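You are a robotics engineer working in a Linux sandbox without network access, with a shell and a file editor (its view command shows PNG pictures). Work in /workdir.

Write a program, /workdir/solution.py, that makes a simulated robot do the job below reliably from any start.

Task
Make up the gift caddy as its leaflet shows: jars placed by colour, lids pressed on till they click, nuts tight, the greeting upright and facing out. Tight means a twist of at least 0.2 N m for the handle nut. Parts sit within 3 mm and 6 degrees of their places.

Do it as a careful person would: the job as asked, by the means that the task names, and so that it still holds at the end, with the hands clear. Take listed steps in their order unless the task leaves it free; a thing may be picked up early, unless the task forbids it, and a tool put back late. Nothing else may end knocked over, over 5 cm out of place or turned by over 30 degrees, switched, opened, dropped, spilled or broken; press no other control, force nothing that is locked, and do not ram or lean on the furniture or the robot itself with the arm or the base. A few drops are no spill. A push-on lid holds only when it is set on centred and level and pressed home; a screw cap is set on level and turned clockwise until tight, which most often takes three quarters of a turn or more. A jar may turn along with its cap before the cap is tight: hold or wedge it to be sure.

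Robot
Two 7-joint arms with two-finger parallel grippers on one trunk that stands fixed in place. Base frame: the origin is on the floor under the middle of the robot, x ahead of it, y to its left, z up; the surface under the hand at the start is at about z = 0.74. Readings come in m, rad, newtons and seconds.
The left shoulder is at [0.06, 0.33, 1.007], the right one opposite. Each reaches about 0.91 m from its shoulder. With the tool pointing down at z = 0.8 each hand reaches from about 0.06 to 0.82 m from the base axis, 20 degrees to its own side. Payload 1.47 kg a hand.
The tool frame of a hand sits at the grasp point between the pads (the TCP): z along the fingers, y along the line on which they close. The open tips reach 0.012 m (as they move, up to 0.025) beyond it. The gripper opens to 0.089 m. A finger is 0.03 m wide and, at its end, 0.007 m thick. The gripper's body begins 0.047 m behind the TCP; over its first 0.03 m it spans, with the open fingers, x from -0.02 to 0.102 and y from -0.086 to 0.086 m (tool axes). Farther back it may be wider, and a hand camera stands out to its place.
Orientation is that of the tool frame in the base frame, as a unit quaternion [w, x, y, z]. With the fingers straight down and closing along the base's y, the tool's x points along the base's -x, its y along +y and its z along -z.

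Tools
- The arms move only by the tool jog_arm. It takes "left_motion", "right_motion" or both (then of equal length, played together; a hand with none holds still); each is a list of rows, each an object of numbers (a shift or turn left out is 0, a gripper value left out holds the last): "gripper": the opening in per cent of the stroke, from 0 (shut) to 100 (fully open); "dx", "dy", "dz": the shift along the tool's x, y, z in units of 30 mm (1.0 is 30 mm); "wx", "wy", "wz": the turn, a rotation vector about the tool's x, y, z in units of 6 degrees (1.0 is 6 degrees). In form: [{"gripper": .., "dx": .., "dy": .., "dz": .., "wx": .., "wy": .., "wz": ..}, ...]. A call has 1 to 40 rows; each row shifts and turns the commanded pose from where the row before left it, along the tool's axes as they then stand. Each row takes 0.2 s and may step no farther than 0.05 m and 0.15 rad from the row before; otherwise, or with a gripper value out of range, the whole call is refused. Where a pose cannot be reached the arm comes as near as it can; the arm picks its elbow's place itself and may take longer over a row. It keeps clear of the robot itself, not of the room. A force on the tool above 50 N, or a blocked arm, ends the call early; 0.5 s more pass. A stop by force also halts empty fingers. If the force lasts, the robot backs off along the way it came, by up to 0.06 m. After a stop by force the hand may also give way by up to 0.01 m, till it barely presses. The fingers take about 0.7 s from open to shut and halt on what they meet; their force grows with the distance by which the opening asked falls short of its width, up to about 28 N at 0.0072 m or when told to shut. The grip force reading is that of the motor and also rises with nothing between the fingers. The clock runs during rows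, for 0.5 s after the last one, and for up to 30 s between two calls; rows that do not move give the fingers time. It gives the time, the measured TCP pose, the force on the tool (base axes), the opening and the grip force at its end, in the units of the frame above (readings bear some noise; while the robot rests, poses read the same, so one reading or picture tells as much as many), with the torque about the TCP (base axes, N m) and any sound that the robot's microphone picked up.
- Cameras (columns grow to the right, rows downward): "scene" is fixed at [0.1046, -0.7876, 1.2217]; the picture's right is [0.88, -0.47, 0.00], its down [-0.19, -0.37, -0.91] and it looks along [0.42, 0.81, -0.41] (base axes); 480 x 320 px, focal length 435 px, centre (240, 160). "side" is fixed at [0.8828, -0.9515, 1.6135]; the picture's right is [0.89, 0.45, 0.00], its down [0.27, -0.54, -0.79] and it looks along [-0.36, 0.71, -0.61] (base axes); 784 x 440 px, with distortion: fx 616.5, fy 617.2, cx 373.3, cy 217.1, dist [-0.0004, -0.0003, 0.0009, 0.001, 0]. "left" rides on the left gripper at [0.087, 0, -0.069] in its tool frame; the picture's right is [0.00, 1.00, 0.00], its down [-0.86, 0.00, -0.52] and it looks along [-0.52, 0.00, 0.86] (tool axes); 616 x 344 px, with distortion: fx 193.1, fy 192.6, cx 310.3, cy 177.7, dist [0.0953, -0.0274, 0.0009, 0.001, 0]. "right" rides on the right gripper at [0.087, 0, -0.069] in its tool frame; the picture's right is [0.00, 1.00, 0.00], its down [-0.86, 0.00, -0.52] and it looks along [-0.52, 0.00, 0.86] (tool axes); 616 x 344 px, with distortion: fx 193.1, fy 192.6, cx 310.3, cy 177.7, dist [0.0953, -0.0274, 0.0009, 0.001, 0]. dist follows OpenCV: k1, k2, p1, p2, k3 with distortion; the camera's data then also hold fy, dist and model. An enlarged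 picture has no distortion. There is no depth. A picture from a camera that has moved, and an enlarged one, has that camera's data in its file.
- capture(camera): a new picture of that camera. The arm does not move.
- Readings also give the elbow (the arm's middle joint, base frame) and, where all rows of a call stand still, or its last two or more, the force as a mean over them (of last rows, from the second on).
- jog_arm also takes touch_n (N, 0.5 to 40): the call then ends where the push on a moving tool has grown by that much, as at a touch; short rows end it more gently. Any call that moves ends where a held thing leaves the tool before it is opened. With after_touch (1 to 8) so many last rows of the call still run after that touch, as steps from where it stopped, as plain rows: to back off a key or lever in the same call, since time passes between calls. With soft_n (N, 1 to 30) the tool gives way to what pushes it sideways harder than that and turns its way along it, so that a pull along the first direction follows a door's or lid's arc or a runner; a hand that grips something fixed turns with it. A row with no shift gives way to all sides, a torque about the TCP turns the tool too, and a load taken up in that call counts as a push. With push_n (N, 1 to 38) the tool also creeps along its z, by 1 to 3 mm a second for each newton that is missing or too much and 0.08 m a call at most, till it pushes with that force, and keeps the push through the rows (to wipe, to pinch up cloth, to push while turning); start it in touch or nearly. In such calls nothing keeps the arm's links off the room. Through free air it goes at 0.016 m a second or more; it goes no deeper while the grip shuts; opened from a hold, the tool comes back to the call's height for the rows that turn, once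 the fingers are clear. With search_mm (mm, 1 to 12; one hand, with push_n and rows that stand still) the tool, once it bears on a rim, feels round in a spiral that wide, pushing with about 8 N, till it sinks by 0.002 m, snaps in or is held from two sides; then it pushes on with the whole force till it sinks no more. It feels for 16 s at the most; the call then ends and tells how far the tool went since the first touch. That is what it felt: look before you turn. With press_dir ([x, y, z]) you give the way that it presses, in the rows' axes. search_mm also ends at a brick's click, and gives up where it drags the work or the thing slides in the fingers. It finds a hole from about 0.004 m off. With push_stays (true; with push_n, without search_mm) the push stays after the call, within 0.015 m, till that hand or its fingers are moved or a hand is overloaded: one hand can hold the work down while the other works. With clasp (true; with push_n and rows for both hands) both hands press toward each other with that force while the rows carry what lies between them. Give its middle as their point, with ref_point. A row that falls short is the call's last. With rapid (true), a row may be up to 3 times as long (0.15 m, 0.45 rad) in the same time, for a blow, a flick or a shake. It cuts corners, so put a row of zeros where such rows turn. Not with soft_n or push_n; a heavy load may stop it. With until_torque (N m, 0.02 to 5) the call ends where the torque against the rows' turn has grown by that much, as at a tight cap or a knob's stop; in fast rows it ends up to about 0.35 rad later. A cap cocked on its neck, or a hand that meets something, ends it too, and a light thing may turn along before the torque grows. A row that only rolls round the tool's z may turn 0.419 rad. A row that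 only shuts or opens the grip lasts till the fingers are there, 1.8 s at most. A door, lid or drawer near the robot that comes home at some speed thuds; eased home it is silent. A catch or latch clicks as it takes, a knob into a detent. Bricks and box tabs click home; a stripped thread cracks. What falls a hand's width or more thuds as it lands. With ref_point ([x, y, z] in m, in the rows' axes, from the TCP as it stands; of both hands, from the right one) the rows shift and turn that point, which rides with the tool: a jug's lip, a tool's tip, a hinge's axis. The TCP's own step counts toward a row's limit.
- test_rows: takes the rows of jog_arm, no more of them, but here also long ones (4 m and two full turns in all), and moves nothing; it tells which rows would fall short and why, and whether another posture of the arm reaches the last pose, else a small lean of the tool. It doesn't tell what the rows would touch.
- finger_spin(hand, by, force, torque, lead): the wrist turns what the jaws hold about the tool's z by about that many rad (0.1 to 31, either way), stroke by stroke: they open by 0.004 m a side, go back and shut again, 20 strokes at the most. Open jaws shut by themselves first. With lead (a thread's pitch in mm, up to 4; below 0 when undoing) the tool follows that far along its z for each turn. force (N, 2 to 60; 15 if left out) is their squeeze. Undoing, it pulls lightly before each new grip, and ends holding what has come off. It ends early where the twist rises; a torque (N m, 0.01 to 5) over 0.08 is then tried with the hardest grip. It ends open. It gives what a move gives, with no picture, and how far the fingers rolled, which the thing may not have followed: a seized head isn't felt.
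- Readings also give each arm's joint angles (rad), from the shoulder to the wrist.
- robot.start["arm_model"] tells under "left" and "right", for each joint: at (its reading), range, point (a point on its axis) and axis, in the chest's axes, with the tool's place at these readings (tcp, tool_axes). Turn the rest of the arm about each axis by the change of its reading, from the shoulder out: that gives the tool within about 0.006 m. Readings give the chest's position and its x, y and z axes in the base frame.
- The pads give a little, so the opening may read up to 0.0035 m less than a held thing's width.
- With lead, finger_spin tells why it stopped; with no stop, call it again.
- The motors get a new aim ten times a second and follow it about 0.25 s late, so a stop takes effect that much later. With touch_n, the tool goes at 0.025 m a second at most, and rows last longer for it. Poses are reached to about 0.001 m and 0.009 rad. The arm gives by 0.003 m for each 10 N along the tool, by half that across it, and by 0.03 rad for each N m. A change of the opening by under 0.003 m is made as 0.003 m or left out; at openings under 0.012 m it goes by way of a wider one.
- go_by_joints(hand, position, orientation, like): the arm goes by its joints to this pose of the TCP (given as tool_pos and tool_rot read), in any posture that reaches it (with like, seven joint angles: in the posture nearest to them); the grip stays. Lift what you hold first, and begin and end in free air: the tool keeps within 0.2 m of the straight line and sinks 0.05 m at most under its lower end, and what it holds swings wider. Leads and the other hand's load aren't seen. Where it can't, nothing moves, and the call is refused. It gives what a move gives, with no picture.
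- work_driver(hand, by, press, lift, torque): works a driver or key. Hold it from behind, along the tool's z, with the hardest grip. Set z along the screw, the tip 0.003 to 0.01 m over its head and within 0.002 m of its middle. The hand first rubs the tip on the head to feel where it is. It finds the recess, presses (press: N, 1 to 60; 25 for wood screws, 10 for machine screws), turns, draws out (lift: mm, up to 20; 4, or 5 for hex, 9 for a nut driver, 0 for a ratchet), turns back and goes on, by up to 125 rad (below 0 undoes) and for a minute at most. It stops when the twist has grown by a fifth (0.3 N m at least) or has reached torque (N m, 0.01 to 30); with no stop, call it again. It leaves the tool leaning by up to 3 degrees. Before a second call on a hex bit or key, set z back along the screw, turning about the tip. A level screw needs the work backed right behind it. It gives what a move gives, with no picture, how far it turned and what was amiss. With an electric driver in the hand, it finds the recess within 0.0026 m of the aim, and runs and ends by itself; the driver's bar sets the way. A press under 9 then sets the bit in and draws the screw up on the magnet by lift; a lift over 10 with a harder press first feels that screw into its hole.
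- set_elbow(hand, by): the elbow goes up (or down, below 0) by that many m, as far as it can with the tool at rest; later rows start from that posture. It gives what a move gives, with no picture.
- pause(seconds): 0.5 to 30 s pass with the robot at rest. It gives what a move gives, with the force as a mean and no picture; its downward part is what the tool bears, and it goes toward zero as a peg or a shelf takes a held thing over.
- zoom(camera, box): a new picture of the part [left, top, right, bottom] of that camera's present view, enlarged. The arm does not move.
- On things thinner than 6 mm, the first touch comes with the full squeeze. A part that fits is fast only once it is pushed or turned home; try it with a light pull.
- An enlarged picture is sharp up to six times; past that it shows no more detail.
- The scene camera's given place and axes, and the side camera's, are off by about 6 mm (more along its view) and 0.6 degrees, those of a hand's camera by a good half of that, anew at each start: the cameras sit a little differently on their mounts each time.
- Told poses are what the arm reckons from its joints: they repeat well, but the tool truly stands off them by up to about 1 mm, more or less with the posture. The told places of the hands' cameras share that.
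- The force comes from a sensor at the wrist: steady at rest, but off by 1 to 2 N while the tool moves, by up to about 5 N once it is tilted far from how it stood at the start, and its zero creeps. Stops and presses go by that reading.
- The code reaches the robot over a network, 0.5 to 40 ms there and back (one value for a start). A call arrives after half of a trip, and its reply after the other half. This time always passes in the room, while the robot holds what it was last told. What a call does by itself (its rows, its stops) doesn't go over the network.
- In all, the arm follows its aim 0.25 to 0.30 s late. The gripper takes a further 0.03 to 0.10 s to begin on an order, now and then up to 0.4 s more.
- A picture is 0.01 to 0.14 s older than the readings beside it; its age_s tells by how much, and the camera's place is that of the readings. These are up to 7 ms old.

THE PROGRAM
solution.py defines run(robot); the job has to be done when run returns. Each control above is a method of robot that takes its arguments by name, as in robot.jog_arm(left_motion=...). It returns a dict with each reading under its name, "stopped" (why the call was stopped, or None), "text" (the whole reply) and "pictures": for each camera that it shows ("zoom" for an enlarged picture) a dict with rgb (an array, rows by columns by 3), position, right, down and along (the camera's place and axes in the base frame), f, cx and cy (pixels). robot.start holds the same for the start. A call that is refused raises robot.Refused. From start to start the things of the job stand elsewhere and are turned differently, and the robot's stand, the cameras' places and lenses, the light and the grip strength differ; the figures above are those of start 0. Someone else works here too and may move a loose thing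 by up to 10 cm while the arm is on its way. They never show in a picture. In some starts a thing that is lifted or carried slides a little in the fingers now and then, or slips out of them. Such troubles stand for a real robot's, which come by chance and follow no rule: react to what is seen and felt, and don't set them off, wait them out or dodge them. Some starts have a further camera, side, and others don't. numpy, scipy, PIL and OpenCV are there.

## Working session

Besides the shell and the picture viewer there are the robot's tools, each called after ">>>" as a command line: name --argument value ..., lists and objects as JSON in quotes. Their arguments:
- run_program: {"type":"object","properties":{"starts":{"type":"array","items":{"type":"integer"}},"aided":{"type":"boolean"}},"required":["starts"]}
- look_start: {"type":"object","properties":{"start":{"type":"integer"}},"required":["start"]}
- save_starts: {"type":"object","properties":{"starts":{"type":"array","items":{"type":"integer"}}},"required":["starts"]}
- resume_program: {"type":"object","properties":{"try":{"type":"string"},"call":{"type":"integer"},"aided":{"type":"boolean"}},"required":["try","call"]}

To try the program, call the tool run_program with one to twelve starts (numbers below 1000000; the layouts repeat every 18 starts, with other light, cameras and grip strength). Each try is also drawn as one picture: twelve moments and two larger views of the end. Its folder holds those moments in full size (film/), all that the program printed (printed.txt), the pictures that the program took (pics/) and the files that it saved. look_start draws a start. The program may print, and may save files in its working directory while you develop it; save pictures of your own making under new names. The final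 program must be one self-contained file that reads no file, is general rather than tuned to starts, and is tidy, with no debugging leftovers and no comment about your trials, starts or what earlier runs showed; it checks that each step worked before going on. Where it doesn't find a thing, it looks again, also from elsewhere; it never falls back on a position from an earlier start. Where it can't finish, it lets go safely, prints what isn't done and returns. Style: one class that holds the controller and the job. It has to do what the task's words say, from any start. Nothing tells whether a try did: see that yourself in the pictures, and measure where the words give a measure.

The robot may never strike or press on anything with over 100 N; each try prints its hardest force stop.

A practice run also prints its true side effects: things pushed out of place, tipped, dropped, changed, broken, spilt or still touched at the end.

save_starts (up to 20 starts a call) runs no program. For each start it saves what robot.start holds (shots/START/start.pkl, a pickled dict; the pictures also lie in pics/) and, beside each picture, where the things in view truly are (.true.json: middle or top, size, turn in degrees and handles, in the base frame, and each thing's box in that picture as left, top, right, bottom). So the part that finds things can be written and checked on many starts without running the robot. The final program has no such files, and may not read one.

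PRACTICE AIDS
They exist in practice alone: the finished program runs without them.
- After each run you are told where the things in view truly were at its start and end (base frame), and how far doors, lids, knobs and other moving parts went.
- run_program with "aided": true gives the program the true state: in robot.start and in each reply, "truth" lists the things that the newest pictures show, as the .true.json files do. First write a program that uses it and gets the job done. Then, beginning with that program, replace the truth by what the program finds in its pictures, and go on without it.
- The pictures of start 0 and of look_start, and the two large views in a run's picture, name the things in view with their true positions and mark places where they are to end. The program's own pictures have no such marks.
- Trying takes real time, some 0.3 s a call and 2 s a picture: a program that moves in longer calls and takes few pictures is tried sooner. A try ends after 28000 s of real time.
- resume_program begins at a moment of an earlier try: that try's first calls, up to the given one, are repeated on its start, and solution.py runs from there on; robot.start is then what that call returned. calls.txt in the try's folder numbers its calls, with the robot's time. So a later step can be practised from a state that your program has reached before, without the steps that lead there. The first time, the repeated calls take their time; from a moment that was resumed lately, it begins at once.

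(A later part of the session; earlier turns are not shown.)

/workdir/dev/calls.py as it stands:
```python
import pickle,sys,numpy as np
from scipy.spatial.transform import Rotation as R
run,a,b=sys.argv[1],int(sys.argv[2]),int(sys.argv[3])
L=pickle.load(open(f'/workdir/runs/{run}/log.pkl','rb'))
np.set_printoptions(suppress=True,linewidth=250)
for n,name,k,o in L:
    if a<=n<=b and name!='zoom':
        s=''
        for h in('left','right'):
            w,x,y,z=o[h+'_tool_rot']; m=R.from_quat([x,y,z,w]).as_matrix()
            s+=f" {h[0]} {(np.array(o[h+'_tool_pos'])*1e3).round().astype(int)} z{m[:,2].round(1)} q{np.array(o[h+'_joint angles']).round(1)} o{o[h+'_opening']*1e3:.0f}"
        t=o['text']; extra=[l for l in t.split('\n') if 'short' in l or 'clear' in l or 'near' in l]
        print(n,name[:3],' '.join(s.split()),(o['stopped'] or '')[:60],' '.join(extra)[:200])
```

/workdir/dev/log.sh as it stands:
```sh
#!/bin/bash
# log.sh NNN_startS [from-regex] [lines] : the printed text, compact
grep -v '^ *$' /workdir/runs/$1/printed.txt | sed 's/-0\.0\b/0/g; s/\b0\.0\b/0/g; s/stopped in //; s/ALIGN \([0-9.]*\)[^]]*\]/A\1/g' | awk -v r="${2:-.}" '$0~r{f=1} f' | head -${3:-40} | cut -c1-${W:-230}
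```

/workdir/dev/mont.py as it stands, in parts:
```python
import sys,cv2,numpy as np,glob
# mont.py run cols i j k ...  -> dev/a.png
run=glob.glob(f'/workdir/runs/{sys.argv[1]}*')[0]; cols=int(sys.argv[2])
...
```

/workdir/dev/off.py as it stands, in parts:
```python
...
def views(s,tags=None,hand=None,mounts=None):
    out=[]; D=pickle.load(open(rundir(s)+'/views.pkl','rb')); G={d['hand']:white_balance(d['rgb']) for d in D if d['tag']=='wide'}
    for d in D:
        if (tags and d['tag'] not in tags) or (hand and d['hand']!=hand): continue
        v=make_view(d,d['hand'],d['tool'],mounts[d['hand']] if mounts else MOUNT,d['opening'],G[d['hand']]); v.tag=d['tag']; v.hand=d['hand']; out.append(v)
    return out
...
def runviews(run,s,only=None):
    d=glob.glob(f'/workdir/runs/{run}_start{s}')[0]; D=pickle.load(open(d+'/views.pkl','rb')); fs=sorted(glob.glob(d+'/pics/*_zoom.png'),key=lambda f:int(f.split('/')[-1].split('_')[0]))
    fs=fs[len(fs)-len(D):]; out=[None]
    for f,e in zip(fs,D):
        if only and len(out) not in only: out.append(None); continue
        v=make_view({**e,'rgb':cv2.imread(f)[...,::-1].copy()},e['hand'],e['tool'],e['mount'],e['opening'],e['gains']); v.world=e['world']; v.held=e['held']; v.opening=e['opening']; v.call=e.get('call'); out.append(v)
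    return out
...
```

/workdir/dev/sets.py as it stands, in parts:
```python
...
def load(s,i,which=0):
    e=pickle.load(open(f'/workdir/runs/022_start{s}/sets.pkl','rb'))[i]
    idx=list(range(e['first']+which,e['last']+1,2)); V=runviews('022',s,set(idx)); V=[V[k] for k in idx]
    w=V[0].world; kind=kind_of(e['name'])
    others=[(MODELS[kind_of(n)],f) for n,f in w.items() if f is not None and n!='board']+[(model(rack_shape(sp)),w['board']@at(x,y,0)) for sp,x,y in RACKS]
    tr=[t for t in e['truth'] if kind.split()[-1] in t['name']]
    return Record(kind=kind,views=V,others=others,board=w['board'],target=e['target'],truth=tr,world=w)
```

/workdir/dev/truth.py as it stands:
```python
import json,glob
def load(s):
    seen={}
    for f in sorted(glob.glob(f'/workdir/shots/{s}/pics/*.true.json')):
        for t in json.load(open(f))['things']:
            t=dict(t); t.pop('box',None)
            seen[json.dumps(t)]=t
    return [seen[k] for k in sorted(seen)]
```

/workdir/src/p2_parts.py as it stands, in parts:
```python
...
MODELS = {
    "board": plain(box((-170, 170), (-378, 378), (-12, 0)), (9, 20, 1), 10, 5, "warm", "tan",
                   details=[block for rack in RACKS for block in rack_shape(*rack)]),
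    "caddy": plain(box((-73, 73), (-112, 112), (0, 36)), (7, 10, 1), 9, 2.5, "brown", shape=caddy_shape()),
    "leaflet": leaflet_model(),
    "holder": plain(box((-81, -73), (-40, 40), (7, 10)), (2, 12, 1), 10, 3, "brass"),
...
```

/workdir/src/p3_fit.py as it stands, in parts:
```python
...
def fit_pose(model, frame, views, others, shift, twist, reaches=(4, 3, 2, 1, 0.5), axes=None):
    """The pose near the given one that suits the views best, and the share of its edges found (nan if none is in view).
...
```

```bash
cd /workdir; W=240 dev/log.sh 039_start143 | grep -n -i "bar" | head -30; W=250 dev/log.sh 039_start143 'CK 72' 22
```

```text
[13] [14] [15] [16] READ [ 1.1 -1.3] CK 72 PLAN 142.1 short divider 0 right 180 0.7
[17] CONFIRM short divider 0 0.93 [-0.1 -0.1 0 0 0 0.1]
[18] CONFIRM short divider 0 0.77 [-0.3 1.4 0 0 0 0]
GRIP right short divider 0 4.0 [-0.3 0.2 -0.1 0 0 0]
CK 83 LEG 176.3 right place
[19] [20] TRACK 0.81 [-0.2 0.1 0.3 0.1 0 0.1] [21] [22] A0.76 HELD 0.38 [-12.3 0 14.0 -0.1 4.0 0] ARRIVE [-0.5 0.6 -0.5 0 -0.1 0.1] ARRIVE [0 -1.0 -1.3 0 0 -0.2] ARRIVE [0.2 -1.0 -2.2 -0.6 -0.1 -0.4] LOWER row 11  [-0.5 -0.9 16.0 -0.2 0 -0.2] [-0.4, 
[23] [24] TRACK 0.8 [-0.5 -2.9 0 0 0 0.7] [25] [26] A0.74 HELD 0.44 [-25.8 -0.2 0.9 0.2 -18.1 0] ARRIVE [0.6 -1.7 0 -0.2 0 -0.1] ARRIVE [-0.1 -0.9 -0.6 0 -0.2 -0.3] ARRIVE [-0.3 0.6 -0.4 0 -0.2 -0.3] LOWER row 11  [0.1 -1.8 16.4 0 -0.2 -0.3] [-0.1, 0
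[27] [28] TRACK 0.81 [-0.1 0.3 -0.1 0 0 0] [29] [30] A0.72 HELD 0.42 [-26.3 0 2.2 0 -18.4 0] ARRIVE [0.3 -1.5 -0.1 0 -0.1 -0.3] ARRIVE [0.2 -0.8 0.1 0 -0.1 -0.1] ARRIVE [0.1 -0.1 0.8 0 -0.1 -0.4] LOWER row 10  [0.3 -1.9 16.8 0 -0.1 -0.4] [-0.1, -0.1,
[31] [32] TRACK 0.81 [0 -0.2 0.2 0 0 0] [33] [34] A0.72 HELD 0.43 [-26.4 0.2 2.3 0 -18.5 0] ARRIVE [0 -2.4 0.6 0.2 -0.1 -0.1] ARRIVE [0.3 0.2 0.3 -0.2 0 -0.3] LOWER row 12  [0.8 -1.7 15.9 -0.2 0 -0.3] [0.1, -0.4, 0.7]
[35] [36] TRACK 0.82 [0 -0.1 0 0 0 0] [37] [38] A0.73 HELD 0.44 [-25.9 -0.1 1.8 0.2 -18.6 0] ARRIVE [0.5 -2.1 -0.7 0.2 -0.1 0.1] ARRIVE [-0.2 -0.2 -0.3 -0.1 -0.1 -0.1] LOWER row 11  [0.3 -1.9 16.3 -0.2 0 -0.1] [0.5, -0.2, 1.2]
[39] [40] TRACK 0.79 [0.1 0.2 -0.1 0 0 0] [41] [42] A0.72 HELD 0.38 [-23.7 -0.1 2.9 0.1 -18.4 -0.1] ARRIVE [0.6 -2.2 -0.3 0 0 -0.1] ARRIVE [0 -0.3 -0.3 0 0.2 -0.3] LOWER row 11  [1.1 -1.8 16.1 -0.1 0.1 -0.3] [0.2, -0.1, 1.2]
[43] [44] TRACK 0.8 [0 0 0.1 0 0 0] [45] [46] A0.72 HELD 0.42 [-26.0 -0.1 2.2 0.1 -18.8 0] ARRIVE [0.3 -1.9 0.2 0 0 -0.1] ARRIVE [-0.1 -0.6 0 0 0 -0.3] LOWER row 11  [0.4 -1.7 16.0 -0.3 -0.1 -0.5] [0.5, -0.3, 0.5]
[47] [48] TRACK 0.8 [-0.1 -0.2 -0.1 0 0 0] [49] [50] A0.74 HELD 0.41 [-24.6 0 2.3 0.1 -19.0 0] ARRIVE [0.1 -2.2 -0.1 0 0.3 -0.1] ARRIVE [0.1 -0.3 0.1 0.1 0.3 -0.3] LOWER row 12  [0.5 -1.4 16.0 0.1 0.3 -0.3] [0.6, -0.2, 0.9]
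Setback: the short divider does not go in
 @work>advance>deliver>insert
[51] [52] MOVED [0.77 0.61 0.58 0.55 0.56 0.53 0.57 0.54]
BOARD 0.77 0.77 [-0.6 1.0 0 0 0 -0.2]
[53] [54] [55] [56] [57] [58] TRACK 0.91 [0 -1.3 -0.4 0 0 -0.3] CONFIRM lid 9 0.88 [0.2 0.1 0 0 0 0]
CK 178 LEG 314.6 right place
[59] [60] TRACK 0.81 [0 1.3 0.6 0 0 0.3] [61] [62] A0.75 HELD 0.48 [-20.4 0.1 5.3 -0.2 -14.5 0] CK 189 LEG 332.6 right place
[63] [64] TRACK 0.77 [0.2 0.2 -0.1 0 0 0] [65] [66] A0.78 HELD 0.49 [1.3 0.1 0.9 -0.1 0 -0.1] ARRIVE [-0.1 0.1 0.2 -0.1 0 -0.2] LOWER row 8 ( [-0.4 0 27.2 -0.4 0 -0.2] [0, -0.1, 0.4]
[67] [68] TRACK 0.8 [-0.1 -0.2 -0.3 -0.1 0 -0.1] [69] [70] A0.78 HELD 0.44 [-0.8 0 0.4 0 -0.2 0] ARRIVE [-0.1 0.1 0.2 -0.1 0.4 -0.1] LOWER row 8 ( [0.1 0.8 25.9 -0.3 0.2 -0.1] [0.4, -0.2, 0.6]
```

```bash
cd /workdir; grep -n -i "bar\|DRAW" runs/039_start143/printed.txt | cut -c1-200 | head -30; cat runs/03[479]_*/printed.txt | grep -o "HELD [0-9.na]* \[[^]]*\]" | awk '$2<0.62' | sort -k2 -n | awk '{printf "%s; ", $0} END {print ""}' | sed 's/HELD //g' | cut -c1-3500
```

```text
222:CK 790 [314] [315] [316] [317]   LOC bar 0.88 0.87 1.1 1616 [461.9   8.9 745.7] 2 False
223:STUDY bar 15 [-9.8 -0.1 -9.0 0.9 23.6 -4.8]
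254:Setback: the bar cannot be taken
285:DRAW [-26.2 9.9 0.0 -0.0 0.0 20.0]
296:Setback: the bar cannot be taken
327:Setback: the bar cannot be taken
343:Setback: the bar cannot be taken
345:Not in place: 1 x bar, 2 x nut, 1 x plaque
0.38 [-12.3 0.0 14.0 -0.1 4.0 0.0]; 0.38 [-23.7 -0.1 2.9 0.1 -18.4 -0.1]; 0.41 [-24.6 0.0 2.3 0.1 -19.0 -0.0]; 0.42 [-1.1 0.1 0.1 -0.0 -1.6 -0.1]; 0.42 [-26.0 -0.1 2.2 0.1 -18.8 -0.0]; 0.42 [-26.3 0.0 2.2 0.0 -18.4 -0.0]; 0.43 [-26.4 0.2 2.3 -0.0 -18.5 0.0]; 0.44 [-0.1 -0.1 0.2 0.0 -0.2 -0.1]; 0.44 [-0.8 0.0 0.4 0.0 -0.2 -0.0]; 0.44 [-25.8 -0.2 0.9 0.2 -18.1 -0.0]; 0.44 [-25.9 -0.1 1.8 0.2 -18.6 0.0]; 0.46 [-0.7 0.1 -0.6 -0.0 0.3 0.0]; 0.48 [-20.4 0.1 5.3 -0.2 -14.5 0.0]; 0.49 [1.3 0.1 0.9 -0.1 -0.0 -0.1]; 0.52 [-18.5 0.1 -6.3 -0.1 -3.5 -0.1]; 0.57 [-0.8 0.2 -2.0 0.1 -0.1 0.1]; 0.58 [-0.0 -0.2 -0.3 0.0 -0.2 -0.1]; 0.58 [-0.9 -0.2 1.9 -0.1 1.1 0.0]; 0.58 [-1.1 0.0 0.3 -0.0 -0.2 0.0]; 0.59 [-0.1 0.0 0.4 0.0 -0.0 -0.0]; 0.61 [0.0 -0.0 -0.1 -0.0 0.9 0.0]; 0.61 [0.2 0.3 -1.6 0.3 0.1 -0.0]; 0.61 [1.2 -0.1 -0.2 0.0 0.0 -0.1]; 
```

View /workdir/runs/039_start143/film.png

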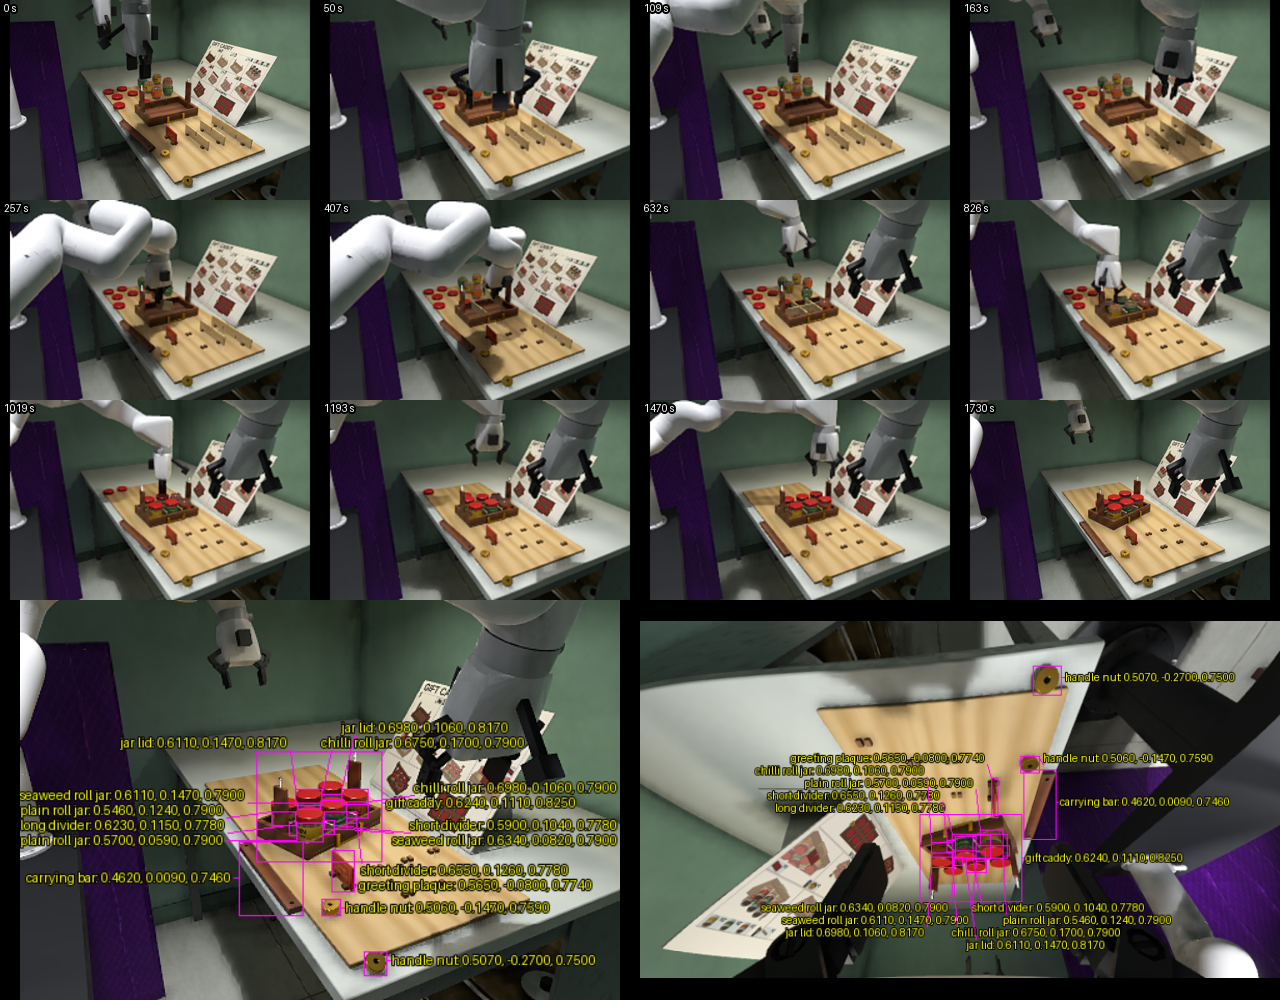

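```bash
cd /workdir; grep -H "STUDY bar" runs/03[479]_*/printed.txt | cut -c1-150; ls runs/039_start143/film; python3 - <<'E'
import cv2,glob,numpy as np
fs=sorted(glob.glob('runs/039_start143/film/*'))
ims=[cv2.imread(f) for f in fs]
print([i.shape for i in ims][:2])
out=[]
for f,i in zip(fs[:12],ims[:12]):
    h,w=i.shape[:2]; c=cv2.resize(i[int(h*.5):int(h*.85),int(w*.3):int(w*.58)],(330,275),interpolation=cv2.INTER_CUBIC); cv2.putText(c,f.split('/')[-1],(2,14),0,.5,(255,255,0)); out.append(c)
cv2.imwrite('dev/a.png',np.vstack([np.hstack(out[i:i+4]) for i in (0,4,8)]))
E
```

```text
runs/034_start17/printed.txt:STUDY bar 15 [-0.1 -0.6 -0.2 0.1 0.6 -0.1]
runs/034_start22/printed.txt:STUDY bar 15 [1.1 0.0 0.9 0.5 -1.1 -0.1]
runs/034_start4/printed.txt:STUDY bar 15 [1.1 0.1 0.6 0.4 -1.3 -0.1]
runs/034_start7/printed.txt:STUDY bar 15 [-0.1 -0.4 -0.0 0.0 -0.0 0.1]
runs/037_start115/printed.txt:STUDY bar 15 [-0.4 0.4 -0.1 -0.0 0.0 -0.1]
runs/037_start121/printed.txt:STUDY bar 15 [0.1 0.2 -0.0 -0.0 0.0 -0.0]
runs/037_start125/printed.txt:STUDY bar 15 [0.0 0.4 0.4 -0.1 0.4 -0.0]
runs/039_start128/printed.txt:STUDY bar 15 [0.1 -0.0 0.1 -0.0 -0.0 0.1]
runs/039_start130/printed.txt:STUDY bar 15 [1.6 -6.8 3.0 1.4 -1.2 -0.7]
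runs/039_start141/printed.txt:STUDY bar 15 [0.1 0.1 -0.0 0.0 -0.0 0.0]
runs/039_start143/printed.txt:STUDY bar 15 [-9.8 -0.1 -9.0 0.9 23.6 -4.8]
00_0s.png
01_50s.png
02_109s.png
03_163s.png
04_257s.png
05_407s.png
06_632s.png
07_826s.png
08_1019s.png
09_1193s.png
10_1470s.png
11_1730s.png
[(400, 640, 3), (400, 640, 3)]
```

View /workdir/dev/a.png

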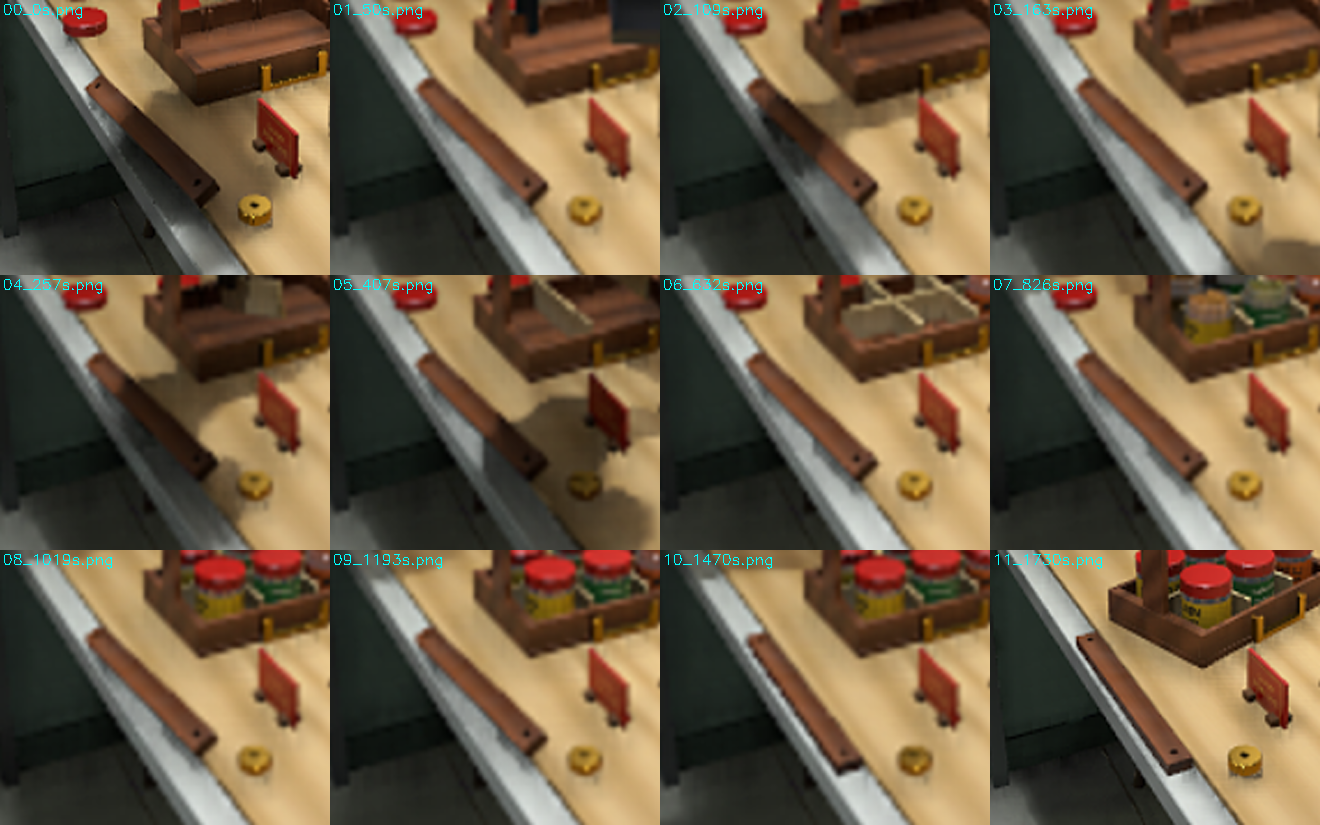

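```bash
cd /workdir/dev; cat > t4.py <<'E'
from off import *
import pickle
V=pickle.load(open('/workdir/runs/039_start143/views.pkl','rb'))
L=pickle.load(open('/workdir/runs/039_start143/log.pkl','rb'))
clock={n:o.get('clock') for n,c,k,o in L if 'clock' in o}
old=V[100]['world']['bar 15']; new=V[-1]['world']['bar 15']
idx=[i+1 for i,v in enumerate(V) if 610<v['call']<800]
W=runviews('039','143',set(idx))
for i in idx:
    v=W[i]; r=[fit_pose(MODELS['bar'],f,[v],[],(1,1,.5),(.5,.5,.5),(2,1,.5))[1] for f in (old,new)]
    if not np.isnan(r).all(): print(i,v.call,clock.get(v.call-1),v.hand,np.round(r,2))
E
python3 t4.py; cd ..; W=200 dev/log.sh 039_start143 'CK 647' 14; grep -n SOUND runs/039_start143/printed.txt | cut -c1-160 | tail -8
```

```text
249 615 988.0 left [0.87 0.45]
252 618 None right [0.83 0.25]
255 628 1009.2 left [0.07 0.05]
256 629 None left [0.48 0.37]
258 631 None right [0.83 0.27]
259 644 1030.8 left [0.66 0.26]
262 647 None right [0.84 0.25]
265 661 1061.2 left [0.95 0.57]
266 664 1065.2 left [0.96 0.64]
267 668 1076.6 left [0.9  0.44]
268 670 1080.5 left [0.87 0.44]
269 672 1084.5 left [0.7  0.39]
270 675 1089.3 left [0.46 0.3 ]
272 680 1100.1 left [0.58 0.54]
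277 692 1128.8 left [0.98 0.2 ]
278 694 1132.3 left [0.78 0.27]
279 696 1136.8 left [0.37 0.37]
280 699 1141.5 left [0.77 0.38]
282 704 1150.6 left [0.96 0.55]
283 707 1154.8 left [0.93 0.55]
284 712 1166.4 left [0.93 0.49]
286 717 1175.0 left [0.55 0.47]
287 719 1178.4 left [0.79 0.43]
289 725 1188.9 left [0.81 0.41]
290 727 1193.3 left [0.76 0.39]
291 729 1196.7 left [0.43 0.46]
292 732 1202.3 left [0.77 0.25]
293 734 1205.8 left [0.98 0.26]
297 746 None left [0.76 0.32]
299 748 None right [0.84 0.23]
300 760 1251.8 left [0.57 0.41]
303 763 None right [0.85 0.24]
306 773 1275.1 left [0.48 0.24]
307 774 None left [0.35 0.41]
309 776 None right [0.82 0.18]
310 787 1293.8 left [0.4 0.6]
313 790 None right [0.26 0.68]
314 795 1302.4 left [0.25 0.93]
315 797 1305.7 left [0.21 0.9 ]
316 799 1310.9 left [0.25 0.7 ]
CK 647 DONE lid 12 [0.5 0.2] [0.4 -0.3 0.2 0 0 0]
CK 647 PLAN 1030.8 lid 14 left 180 1.4
[263] CONFIRM lid 14 0.97 [0.9 -0.4 0 0 0 0]
[264] CONFIRM lid 14 0.91 [0.3 0.2 0 0 0 0]
GRIP left lid 14 54.5 [-0.1 0.3 0.5 0 0.1 -0.1]
CK 655 LEG 1048.8 left place
Setback: the lid slipped out
 @work>advance>deliver>insert>travel>move>jog>call
[265] [266] MOVED [0.86 0.6  0.59 0.55 0.52 0.53 0.54 0.54]
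BOARD 0.86 0.86 [-0.7 1.2 0 0 0 -0.1]
[267] [268] [269] [270] [271] [272] TRACK 0.93 [0 0 -0.3 0 0 0]   LOC lid 0.86 0.97 0 1728 [650.9 324.1 759. ] 0 True
  LOC lid 0.7 0.97 0 1687 [651.  323.6 759. ] 180 True
  LOC lid 0.7 0.97 0 1686 [651.  323.6 759. ] 180 True
  LOC lid 0.85 0.97 0 1728 [650.9 324.  759. ] 0 True
138:SOUND 557 snap
148:SOUND 584 snap
158:SOUND 612 snap
168:SOUND 641 snap
208:SOUND 757 snap
218:SOUND 784 snap
```

```bash
cd /workdir; python3 dev/calls.py 039_start143 772 791 | cut -c1-190; sed -n 209,222p runs/039_start143/printed.txt | cut -c1-330; grep -h PRESS runs/039_start143/printed.txt | cut -c1-200
```

```text
772 jog l [715 144 868] z[-0. -0. -1.] q[ 0.2 0.9 0.1 1. -0.1 1.2 -0.4] o53 r [ 610 -281 1000] z[ 0. 0.3 -0.9] q[ 0.1 0.2 -0.1 1.7 0.4 1.2 1.5] o89  
777 jog l [715 144 851] z[-0. -0. -1.] q[ 0.2 0.9 0.1 1.1 -0.1 1.2 -0.4] o53 r [ 610 -281 1000] z[ 0. 0.3 -0.9] q[ 0.1 0.2 -0.1 1.7 0.4 1.2 1.5] o89  
778 jog l [715 143 837] z[-0. -0. -1.] q[ 0.2 0.9 0.1 1.1 -0.1 1.2 -0.4] o53 r [ 610 -281 1000] z[ 0. 0.3 -0.9] q[ 0.1 0.2 -0.1 1.7 0.4 1.2 1.5] o89 stopped in row 14 (left hand): the force 
779 jog l [715 144 837] z[-0. -0. -1.] q[ 0.2 0.9 0.1 1.1 -0.1 1.2 -0.4] o61 r [ 610 -281 1000] z[ 0. 0.3 -0.9] q[ 0.1 0.2 -0.1 1.7 0.4 1.2 1.5] o89  
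780 jog l [715 143 856] z[-0. -0. -1.] q[ 0.2 0.9 0.1 1.1 -0.1 1.2 -0.4] o61 r [ 610 -281 1000] z[ 0. 0.3 -0.9] q[ 0.1 0.2 -0.1 1.7 0.4 1.2 1.5] o89  
781 jog l [715 143 856] z[-0. -0. -1.] q[ 0.2 0.9 0.1 1.1 -0.1 1.2 -0.4] o0 r [ 610 -281 1000] z[ 0. 0.3 -0.9] q[ 0.1 0.2 -0.1 1.7 0.4 1.2 1.5] o89  
782 jog l [716 144 850] z[ 0. -0. -1.] q[ 0.2 0.9 0.1 1.1 -0.1 1.2 -0.4] o0 r [ 609 -281 1000] z[ 0. 0.3 -0.9] q[ 0.1 0.2 -0.1 1.7 0.4 1.2 1.5] o89  
783 jog l [716 144 850] z[ 0. -0. -1.] q[ 0.2 0.9 0.1 1.1 -0.1 1.2 -0.4] o0 r [ 609 -281 1000] z[ 0. 0.3 -0.9] q[ 0.1 0.2 -0.1 1.7 0.4 1.2 1.5] o89  
784 jog l [715 143 848] z[ 0. -0. -1.] q[ 0.2 0.9 0.1 1.1 -0.1 1.2 -0.4] o0 r [ 609 -281 1000] z[ 0. 0.3 -0.9] q[ 0.1 0.2 -0.1 1.7 0.4 1.2 1.5] o89  
785 jog l [715 143 856] z[-0. -0. -1.] q[ 0.2 0.9 0.1 1.1 -0.1 1.2 -0.4] o0 r [ 610 -281 1000] z[ 0. 0.3 -0.9] q[ 0.1 0.2 -0.1 1.7 0.4 1.2 1.5] o89  
786 jog l [715 143 941] z[-0. -0. -1.] q[ 0.2 0.9 0.1 0.9 -0.1 1.4 -0.4] o0 r [ 610 -281 1000] z[ 0. 0.3 -0.9] q[ 0.1 0.2 -0.1 1.7 0.4 1.2 1.5] o89  
791 jog l [715 143 941] z[-0. -0. -1.] q[ 0.2 0.9 0.1 0.9 -0.1 1.4 -0.4] o89 r [ 610 -281 1000] z[ 0. 0.3 -0.9] q[ 0.1 0.2 -0.1 1.7 0.4 1.2 1.5] o89  
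PRESS None [-4.4 1.3 -16.0 0.0 0.0 0.0] [-0.0 0.3 -0.3 -0.6 -1.1 0.2] [-0.6  1.  17.5] snap
[300] [301] TRACK 0.88 [0.5 -0.8 0.4 0.0 0.0 -0.0] [302] [303] ALIGN 0.63 0.0 -0.1 -0.1] CONFIRM lid 14 0.81 [-0.1 -1.2 0.9 -0.0 -0.0 0.0]
CK 763 DONE lid 14 [0.6 0.6] [-0.4 -0.4 0.6 -0.0 -0.0 0.0]
CK 763 PLAN 1251.8 lid 13 left 180 0.8
[304] CONFIRM lid 13 0.98 [0.8 -0.5 0.0 -0.0 0.0 -0.0]
[305] CONFIRM lid 13 0.95 [0.1 0.2 0.0 -0.0 -0.0 -0.0]
GRIP left lid 13 53.2 [-0.1 0.0 0.7 -0.1 -0.0 0.0]
CK 771 LEG 1269.7 left place
[306] [307] TRACK 0.8 [-0.8 -0.1 -0.2 0.0 -0.0 -0.0] [308] [309] ALIGN 0.61 0.0 -0.0 -0.1] HELD 0.83 [0.4 0.2 0.2 0.0 -0.2 0.0] ARRIVE [0.3 0.2 0.5 -0.1 0.3 -0.1] LOWER stopped in row 14  [0.9 -0.1 2.0 -0.1 0.3 -0.1] [-0.1, 0.2, 0.9]
SOUND 784 snap
PRESS None [-3.4 0.3 -12.0 0.0 0.0 0.0] [-0.4 0.3 0.2 -0.1 -0.6 -0.1] [-0.8  1.9 13.6] snap
[310] [311] TRACK 0.88 [0.1 -0.4 0.1 -0.0 0.0 0.0] [312] [313] ALIGN 0.56 0.0 -0.1 -0.1] CONFIRM lid 13 0.8 [-0.2 -0.2 1.1 0.0 -0.0 0.0]
CK 790 DONE lid 13 [0.5 1. ] [0.5 -0.0 1.0 0.0 -0.0 -0.0]
CK 790 [314] [315] [316] [317]   LOC bar 0.88 0.87 1.1 1616 [461.9   8.9 745.7] 2 False
PRESS None [-4.0 2.2 -16.0 0.0 0.0 0.0] [0.0 0.2 -0.9 -0.1 -0.7 -0.1] [-2.5  1.4 20.5] snap
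PRESS None [-3.8 1.7 -12.0 0.0 0.0 0.0] [0.1 -0.6 0.5 -0.4 -0.6 -0.0] [-1.8  0.3 17.1] snap
PRESS None [-4.0 2.5 -16.0 0.0 0.0 0.0] [-0.4 0.1 -0.4 -0.3 -0.9 -0.1] [-1.6 -0.5 18.5] snap
PRESS None [-5.5 1.4 -20.0 0.0 0.0 0.0] [-0.2 0.4 -0.9 -0.3 -1.1 0.2] [-1.5  1.1 23.4] snap
PRESS None [-4.4 1.3 -16.0 0.0 0.0 0.0] [-0.0 0.3 -0.3 -0.6 -1.1 0.2] [-0.6  1.  17.5] snap
PRESS None [-3.4 0.3 -12.0 0.0 0.0 0.0] [-0.4 0.3 0.2 -0.1 -0.6 -0.1] [-0.8  1.9 13.6] snap
```

```bash
cd /workdir; grep -n -B6 "STUDY plaque" runs/039_start131/printed.txt | head -8 | cut -c1-200; for f in runs/03[79]_*/printed.txt; do grep -A12 -B4 "STUDY plaque" $f | grep -o "READ \[[^]]*\]" | head -5 | tr '\n' ' ' | sed 's/READ//g; s/  */ /g'; echo; done | grep -v '^$'; sed -n 250,460p src/p4_find.py
```

```text
256-GRIP left nut 17 26.9 [-0.3 -0.3 1.0 -0.1 0.0 0.1]
257-CK 845 LEG 1593.3 left place
258-[279] [280] TRACK 0.84 [-0.1 -0.0 0.5 0.0 0.0 0.1] [281] [282] ALIGN 0.87 0.1 -0.2 -0.0] HELD 0.79 [-0.4 0.1 1.4 0.0 0.6 -0.0] ARRIVE [-0.2 0.1 0.2 -0.2 -0.0 -0.2] LOWER stopped in row 8 ( [-0.0 0
259-SPIN 6.3  [-1 -2  2] SPIN 5.8  [-2 -1  3] SPIN 5.4  [0 0 3] SPIN 4.9  [-2  0  3] SPIN 4.5  [-2 -1  3] SPIN 4.0  [0 1 3] SPIN 3.6  [0 1 3] SPIN 3.2  [ 0 -2  2] SPIN 2.7  [-2  2  3] SPIN 2.3  [-1 -2
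260-CK 922 DONE nut 17 [0.4 0.2] [0.1 0.4 -0.2 0.0 0.0 -0.1]
261-CK 922 [287] [288] [289] [290] [291]   LOC plaque 0.88 0.5 1.1 857 [ 364.9 -180.   772.9] 0 False
262:READ [19.5  9.1 -6.6 -7. ] STUDY plaque 18 [0.1 0.1 -1.0 0.1 -0.0 0.5]
--
 [18.9 10.1 -7.2 -6.8] [1.5 0. 0. 0. ] [1.5 0. 0. 0. ] [19.2 9.9 -7.3 -6.9] 
 [19.4 9.8 -7.3 -7.5] [1.5 0. 0. 0. ] [1.5 0. 0. 0. ] [18. 10. -6.4 -5.7] 
 [17.3 8.1 -5.4 -6. ] [ 0.7 0.6 -0.8 -0.7] [11.4 18.7 -6.1 -6.6] [11.7 7.1 -3.7 -3.8] [ 5.4 2.8 -1. -1.2] 
 [18.3 8.9 -6.5 -6.9] [1.5 0. 0. 0. ] [1.5 0. 0. 0. ] [17.5 10.5 -5.8 -7.2] 
 [19.3 8.8 -7. -7.3] [1.5 0. 0. 0. ] [17.9 8.7 -6.5 -7.3] 
 [19.3 9.2 -6.7 -7.1] [1.5 0. 0. 0. ] [1.5 0. 0. 0. ] [17.6 10.4 -5.7 -6.2] 
 [18.2 9.7 -6.6 -6.9] [ 1.6 -0.2 -0.1 -0. ] [ 1.8 -0.2 -0.1 -0. ] [17.8 9.8 -5.8 -6.5] 
 [18.5 10.5 -7.3 -7.1] [22. 12.8 -7.7 -7.4] [17.4 10. -5.7 -5.8] [18.9 10.8 -6.4 -6. ] 
 [18.2 8.4 -5.9 -6.2] [14.4 8.1 -4.5 -4.4] [15.5 8.3 -4.7 -4.9] [18.1 10.2 -6. -5.8] [18.7 10.8 -6.3 -5.7] 
 [19. 8.6 -6.4 -6.7] [1.5 0. 0. 0. ] [19.2 10.8 -6.9 -7.1] 
 [17.9 7.7 -6.2 -7.1] [1.5 0. 0. 0. ] [17.7 10.5 -6. -6.4] 
 [18.4 8.1 -6. -6.6] [1.5 0. 0. 0. ] [1.5 0. 0. 0. ] [19.9 11.2 -6.9 -6.3] 
 [19.5 9.1 -6.6 -7. ] [ 0.9 -0.8 1.5 0.9] [1.5 0. 0. 0. ] [-3.4 -3.9 11.7 3.5] [1.5 0. 0. 0. ] 
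 [17.3 7.3 -6. -7. ] [1.5 0. 0. 0. ] [1.5 0. 0. 0. ] [17.6 11. -5.7 -5.5] 
 [18.4 10.2 -6.9 -6.8] [1.5 0. 0. 0. ] [1.5 0. 0. 0. ] [19.7 11.4 -6.8 -6.5] 
 [18.4 9.6 -6.3 -6.5] [1.5 0. 0. 0. ] [1.5 0. 0. 0. ] [1.5 0. 0. 0. ] [19.2 11.2 -5.9 -5.7] 
 [17.8 7.7 -5.9 -6.5] [1.5 0. 0. 0. ] [1.5 0. 0. 0. ] [1.5 0. 0. 0. ] [17.6 11. -5.9 -5.6] 
 [18.9 10. -7.1 -7.2] [1.5 0. 0. 0. ] [18.9 11.7 -6.3 -6.1] 
 [17.1 8. -6.3 -6.9] [ 1.5 0. -0. 0. ] [1.5 0. 0. 0. ] [17.7 10. -5. -6.2] 
 [18.6 11.3 -6.6 -6.4] [1.6 0. 0.3 0.6] [ 1.4 -0.1 0.5 0.3] [18.7 10.9 -6.4 -5.8] 

def strange_edges(view, colour, others):
    """The picture's edges of this colour (or any) that no known thing accounts for, or None if there are none.

    For each of their pixels this gives its ray, and the normal of the plane through the eye and the edge;
    for each pixel of the picture, which of them is nearest and how far (pixels) it is.
    """
    field = edge_field(view)
    rows, columns = np.nonzero(field.any(2) & (tint(view, colour, 2) > 0.12 if colour else True))
    known = [np.full((1, 4), -99.0)]
    for model, frame in others:
        pixels, normals = edge_normals(view, inverse(view.camera) @ frame, *visible_edges(model, frame, view, others))
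        known.append(np.c_[pixels, 3 * (normals ** 2 @ (1, -1)), 6 * normals.prod(1)])
    strange = KDTree(np.vstack(known)).query(np.c_[columns, rows, 3 * unit(field[rows, columns])])[0] > 2.2
    rows, columns = rows[strange], columns[strange]
    if len(rows) == 0:
        return None
    blank = np.ones_like(view.free)
    blank[rows, columns] = 0
    distance, labels = cv2.distanceTransformWithLabels(blank, cv2.DIST_L2, 5, labelType=cv2.DIST_LABEL_PIXEL)
    angle = 0.5 * np.arctan2(*field[rows, columns].T[::-1])
    rays = np.c_[(np.c_[columns, rows] - view.centre) / view.f, np.ones(len(rows))]
    planes = np.cross(rays, np.c_[-np.sin(angle), np.cos(angle), 0 * angle])
    return Record(view=view, rays=unit(rays) @ view.camera[:3, :3].T, planes=unit(planes) @ view.camera[:3, :3].T,
                  nearest=labels - 1, distance=distance)


def trace(own, rest, middle, reach):
    """Follow the rays of one view's edges to where the other views agree best. Returns rows of point and direction."""
    eye, heights = own.view.camera[:3, 3], np.arange(TABLE_TOP - MM, SAFE_Z, 0.8 * MM)
    chosen = np.flatnonzero(np.linalg.norm(np.cross(own.rays, middle - eye), axis=1) < reach)
    chosen = chosen[::len(chosen) // 2500 + 1]
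    rays, planes = own.rays[chosen], own.planes[chosen]
    points = (eye + rays[:, None] * ((heights - eye[2]) / np.minimum(rays[:, 2:], -0.1))[..., None]).astype(np.float32)
    weights, nearest = [], []
    for other in rest:
        pixels = project(other.view, carry(inverse(other.view.camera), points)).round()
        columns, rows = np.moveaxis(np.clip(pixels, 0, np.array(other.distance.shape[::-1]) - 1).astype(int), -1, 0)
        blur = max(1.0, 0.8 * MM * other.view.f / np.linalg.norm(other.view.camera[:3, 3] - middle))
        weights.append(np.exp(-0.5 * (other.distance[rows, columns] / blur) ** 2))
        nearest.append(other.nearest[rows, columns])
    ray, step = np.nonzero(sum(weights) > 1.6)
    normals = np.stack([other.planes[table[ray, step]] for other, table in zip(rest, nearest)], 1)
    askew = unit(np.cross(normals, planes[ray, None])) @ normals.transpose(0, 2, 1)
    votes = np.stack([table[ray, step] for table in weights], 1)[:, None] * np.exp(-50 * askew ** 2)
    votes = votes[np.arange(len(votes)), votes.sum(2).argmax(1)]
    scores = np.zeros(points.shape[:2])
    scores[ray, step] = votes.sum(1)
    best = (step == scores.argmax(1)[ray]) & (votes.sum(1) > 1.6)
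    normals = np.hstack([normals[best] * np.sqrt(votes[best, :, None]), planes[ray[best], None]])
    spread, axes = np.linalg.eigh(normals.transpose(0, 2, 1) @ normals)
    return np.c_[points[ray[best], step[best]], axes[:, :, 0]][spread[:, 1] > 0.03]


def wires(views, colour, middle, reach, others):
    """Points in space on the edges of unknown things, their directions, and how well each lines up with its neighbours."""
    edges = [found for view in views if (found := strange_edges(view, colour, others))]
    found = np.vstack([np.zeros((0, 6))] + [trace(own, [other for other in edges if other is not own], middle, reach)
                                            for own in edges if len(edges) > 2])
    for model, frame in others:
        found = found[distance_to(model.shape, carry(inverse(frame), found[:, :3])) > MM]
    points, tangents = found[:, :3], found[:, 3:]
    distance, near = KDTree(points).query(points, 40, distance_upper_bound=0.006)
    near = np.where(np.isfinite(distance), near, np.arange(len(points))[:, None])
    off = points[near] - points[:, None]
    along, aside = np.abs((off * tangents[:, None]).sum(2)), np.linalg.norm(np.cross(off, tangents[:, None]), axis=2)
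    in_line = (along > 0.5 * MM) & (aside < 0.7 * MM + 0.2 * along) & (np.abs((tangents[near] * tangents[:, None]).sum(2)) > 0.93)
    share = in_line.sum(1) / (np.isfinite(distance).sum(1) + 5)
    return Record(points=points[share > 0.07], tangents=tangents[share > 0.07], share=share[share > 0.07])


def edge_pairs(points, tangents, weights, span, count, chance):
    """Random pairs of edge points, up to `span` apart: figures that don't depend on a pair's pose, and a frame that does."""
    a, b = chance.choice(len(points), (2, 300000), p=weights / weights.sum())
    length, x = np.linalg.norm(points[b] - points[a], axis=1), unit(points[b] - points[a])
    s, t = (tangents[end] * chance.choice((-1, 1), (len(end), 1)) for end in (a, b))
    across = [np.cross(x, tangent) for tangent in (s, t)]
    good = np.flatnonzero((length > span / 4) & (length < span) & ((across[0] * across[1]).sum(1) > -0.1)
                          & (np.linalg.norm(sum(across), axis=1) > 0.7))[:count]
    x, y = x[good], unit(sum(across)[good])
    axes = np.stack([x, y, np.cross(x, y)], 2)
    figures = np.c_[length[good] / MM, 8 * (s[good, None] @ axes)[:, 0], 8 * (t[good, None] @ axes)[:, 0]]
    return figures, poses((points[a[good]] + points[b[good]]) / 2, axes)


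def wire_guesses(model, wire):
    """Poses at which many of the model's edges run along the wires, best first."""
    def marks(points, tangents):
        """Edge points as places in a space where those of like direction are near each other."""
        return np.concatenate([points / MM, 4 * tangents ** 2, 5.7 * tangents * np.roll(tangents, 1, -1)], -1)

    if len(wire.points) < 20:
        return []
    chance, span = np.random.default_rng(0), min(2 * model.half.max(), 0.09)
    seen, places = edge_pairs(wire.points, wire.tangents, wire.share ** 2, span, 6000, chance)
    known, origins = edge_pairs(*model.edges, np.ones(len(model.edges[0])), span, 100000, chance)
    distance, match = KDTree(known).query(seen, 4, distance_upper_bound=2.5)
    frames = places[np.nonzero(np.isfinite(distance))[0]] @ np.linalg.inv(origins[match[np.isfinite(distance)]])
    tree = KDTree(marks(wire.points, wire.tangents))
    for number, reach in ((40, 4), (120, 5), (120, 5), (120, 4), (120, 3), (120, 2.5), (120, 2.5), (120, 2.5)):
        pick = chance.permutation(len(model.edges[0]))[:number]
        points, tangents = (values[pick] @ frames[:, :3, :3].transpose(0, 2, 1) for values in model.edges)
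        distance, near = tree.query(marks(points + frames[:, None, :3, 3], tangents), distance_upper_bound=1.5 * reach)
        near = np.minimum(near, len(wire.points) - 1)
        fit = np.exp(-2 * (distance / reach) ** 2) * np.sqrt(wire.share[near])
        frames, points, tangents, near, fit = (values[np.argsort(-fit.sum(1))[:400]] for values in (frames, points, tangents, near, fit))
        across = np.eye(3) - tangents[..., None] * tangents[..., None, :]
        slopes = np.concatenate([across, np.cross(points[..., None, :], across) / 0.03], -1)
        weighted = (slopes * fit[..., None, None]).swapaxes(-1, -2)
        miss = wire.points[near] - points - frames[:, None, :3, 3]
        step = np.linalg.solve((weighted @ slopes).sum(1) + 0.2 * np.eye(6), (weighted @ miss[..., None]).sum(1))[..., 0]
        frames = poses(frames[:, :3, 3] + step[:, :3], turns_of(step[:, 3:] / 0.03) @ frames[:, :3, :3])
    return list(frames)


def colour_guesses(model, views, middle, reach, others):
    """Poses near the middle at which the views show the model's colours, best first."""
    chance = np.random.default_rng(0)
    places = np.mgrid[-reach:reach:0.006, -reach:reach:0.006, TABLE_TOP + model.half.min():BOARD_TOP + 0.1:0.006]
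    places = places.reshape(3, -1).T + middle * (1, 1, 0)
    places = places[np.argsort(-presence(model, views, places))[:6000]]
    for other, frame in others:
        places = places[distance_to(other.shape, carry(inverse(frame), places)) > 0.8 * model.half.min()]
    found = []
    while len(places) and len(found) < 8:
        near = np.linalg.norm(places - places[0], axis=1) < 0.02
        middles, places = chance.choice(places[near], 1500), places[~near]
        turns = Rotation.from_quat(chance.normal(size=(1500, 4))).as_matrix()
        for spread in (1, 0.7, 0.5, 0.3, 0.2, 0.1):
            frames = poses(middles - turns @ model.middle, turns)
            scores = agreement(model, frames, views, (0.7 + 2 * spread) * MM)
            for other, frame in others:
                scores -= 20 * np.maximum(0.9 * model.half.min() - distance_to(other.shape, carry(inverse(frame), middles)), 0)
            best = np.argsort(-scores)[np.arange(300) % 15]
            middles = middles[best] + chance.normal(0, 5 * MM * spread, (300, 3))
            turns = turns_of(chance.normal(0, 0.25 * spread, (300, 3))) @ turns[best]
        found.append((scores.max(), frames[scores.argmax()]))
    return [frame for _, frame in sorted(found, key=lambda entry: -entry[0])]


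def guesses(kind, views, middle, reach, others, board):
    """A few different poses near the middle at which such a thing may lie."""
    model, kept = MODELS[kind], []
    colour = model.painted[0][0] if model.painted else None
    for frame in colour_guesses(model, views, middle, reach, others) if kind in JARS \
            else wire_guesses(model, wires(views, colour, middle, reach, others)):
        if len(kept) < 5 and all(max(misplacement(kind, frame @ turned, other)) > 0.005
                                 for other in kept for turned in likenesses(kind)):
            kept.append(frame)
    if kind in JARS:
        kept += [frame for frame, _ in candidates(kind, views, middle, reach, board, 2)]
    return kept


def ends_matched(model, frame, views, others):
    """The pose slid along the thing's length till its cross edges lie best on those in the pictures."""
    shifts = np.arange(-25, 26)[:, None] * MM * frame[:3, 1]
    scores = -np.linalg.norm(shifts, axis=1)
    for view in views:
        points, tangents = visible_edges(model, frame, view, [])
        points, tangents = carry(frame, points[np.abs(tangents[:, 1]) < 0.8]), tangents[np.abs(tangents[:, 1]) < 0.8] @ frame[:3, :3].T
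        if len(points):
            points = points + shifts[:, None]
            seen = unhidden(view, points.reshape(-1, 3), others).reshape(len(shifts), -1)
            scores += (seen * edge_support(view, carry(inverse(view.camera), points), tangents @ view.camera[:3, :3], MM)).sum(1)
    return pose(shifts[scores.argmax()]) @ frame


def levelled(kind, frame, others):
    """The pose with a slight lean taken out and set down on what lies just under it, or None if it leans more."""
    model, up = MODELS[kind], frame[2, :3]
    slight = np.abs(up) < 0.16
    if kind in ROUND:
        slight[:2] = np.hypot(*up[:2]) < 0.16
    if slight.sum() < (1 if kind in ROUND else 2):
        return None
    middle = carry(frame, model.middle)
    frame = pose(middle) @ inverse(aimed(frame[:3, :3] @ (up * ~slight))) @ pose(-middle) @ frame
    frame = lifted(frame, 0.003)
    drop = gap(model, frame, others, 0.007)
    return lifted(frame, -drop) if 0 < drop < 0.006 else None


def locate(kind, frames, views, others, seats):
    """The exact pose, near one of the given ones, of a thing that rests on the others or on one of its seats, or None."""
    model, offers = MODELS[kind], []
    bulks = [model, Record(**{**vars(model), "shape": []})] if kind == "lid" else [model]  # A lid is hollow.
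    rough = [fit_pose(model, frame @ turned, views, others, (4, 4, 4), (6, 6, 6), (4, 3, 2))[0]
             for frame, turned in product(frames, [pose()] if kind in PRINT else likenesses(kind))]
    slid = [(frame, ends_matched(model, frame, views, others)) for frame in rough if kind not in ROUND]
    for frame in rough + [after for before, after in slid if np.abs(after - before).max() > 1.5 * MM]:
        frame, found = fit_pose(model, frame, views, others, (3, 3, 3), (4, 4, 4), (1.5, 1, 0.5, 0.5))
        level = levelled(kind, frame, others)
        if level is not None:
            level, share = fit_pose(model, level, views, others, (2, 2, 0.01), (0.01, 0.01, 3), (2, 1, 0.5, 0.5))
            frame, found = (level, share) if share > found - 0.13 else (frame, found)
        coloured = coloured_share(model.painted, frame @ np.array(likenesses(kind)), views, MM).max() if model.painted else 1
        afloat = min(abs(gap(body, frame, others, 0.008)) for body in bulks)
        apart = min(distance_to(other.shape, carry(inverse(place) @ frame, model.middle)) for other, place in others)
        if found > 0.6 and coloured > 0.5 and any(np.all(np.array(misplacement(kind, frame, seat)) < (0.004, 0.009)) for seat in seats):
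            afloat, apart = 0.0, np.inf
        count = sum(len(visible_edges(model, frame, view, others)[0]) for view in views)
        print("  LOC", kind, round(found, 2), round(coloured, 2), round(afloat * 1000, 1), count, (carry(frame, model.middle) * 1000).round(1), round(lean(frame)), level is frame)  # DEV
        if found > 0.5 and coloured > 0.2 and afloat < 0.006 and apart > 0.4 * model.half.min() - MM:
            offers.append(((found - 0.45 - 30 * max(afloat - MM, 0)) * count, frame))
    frame = max(offers, key=lambda offer: offer[0])[1] if offers else None
    return right_way(kind, frame, views, others) if offers and kind in PRINT and (kind not in JARS or 45 < lean(frame) < 135) else frame
```

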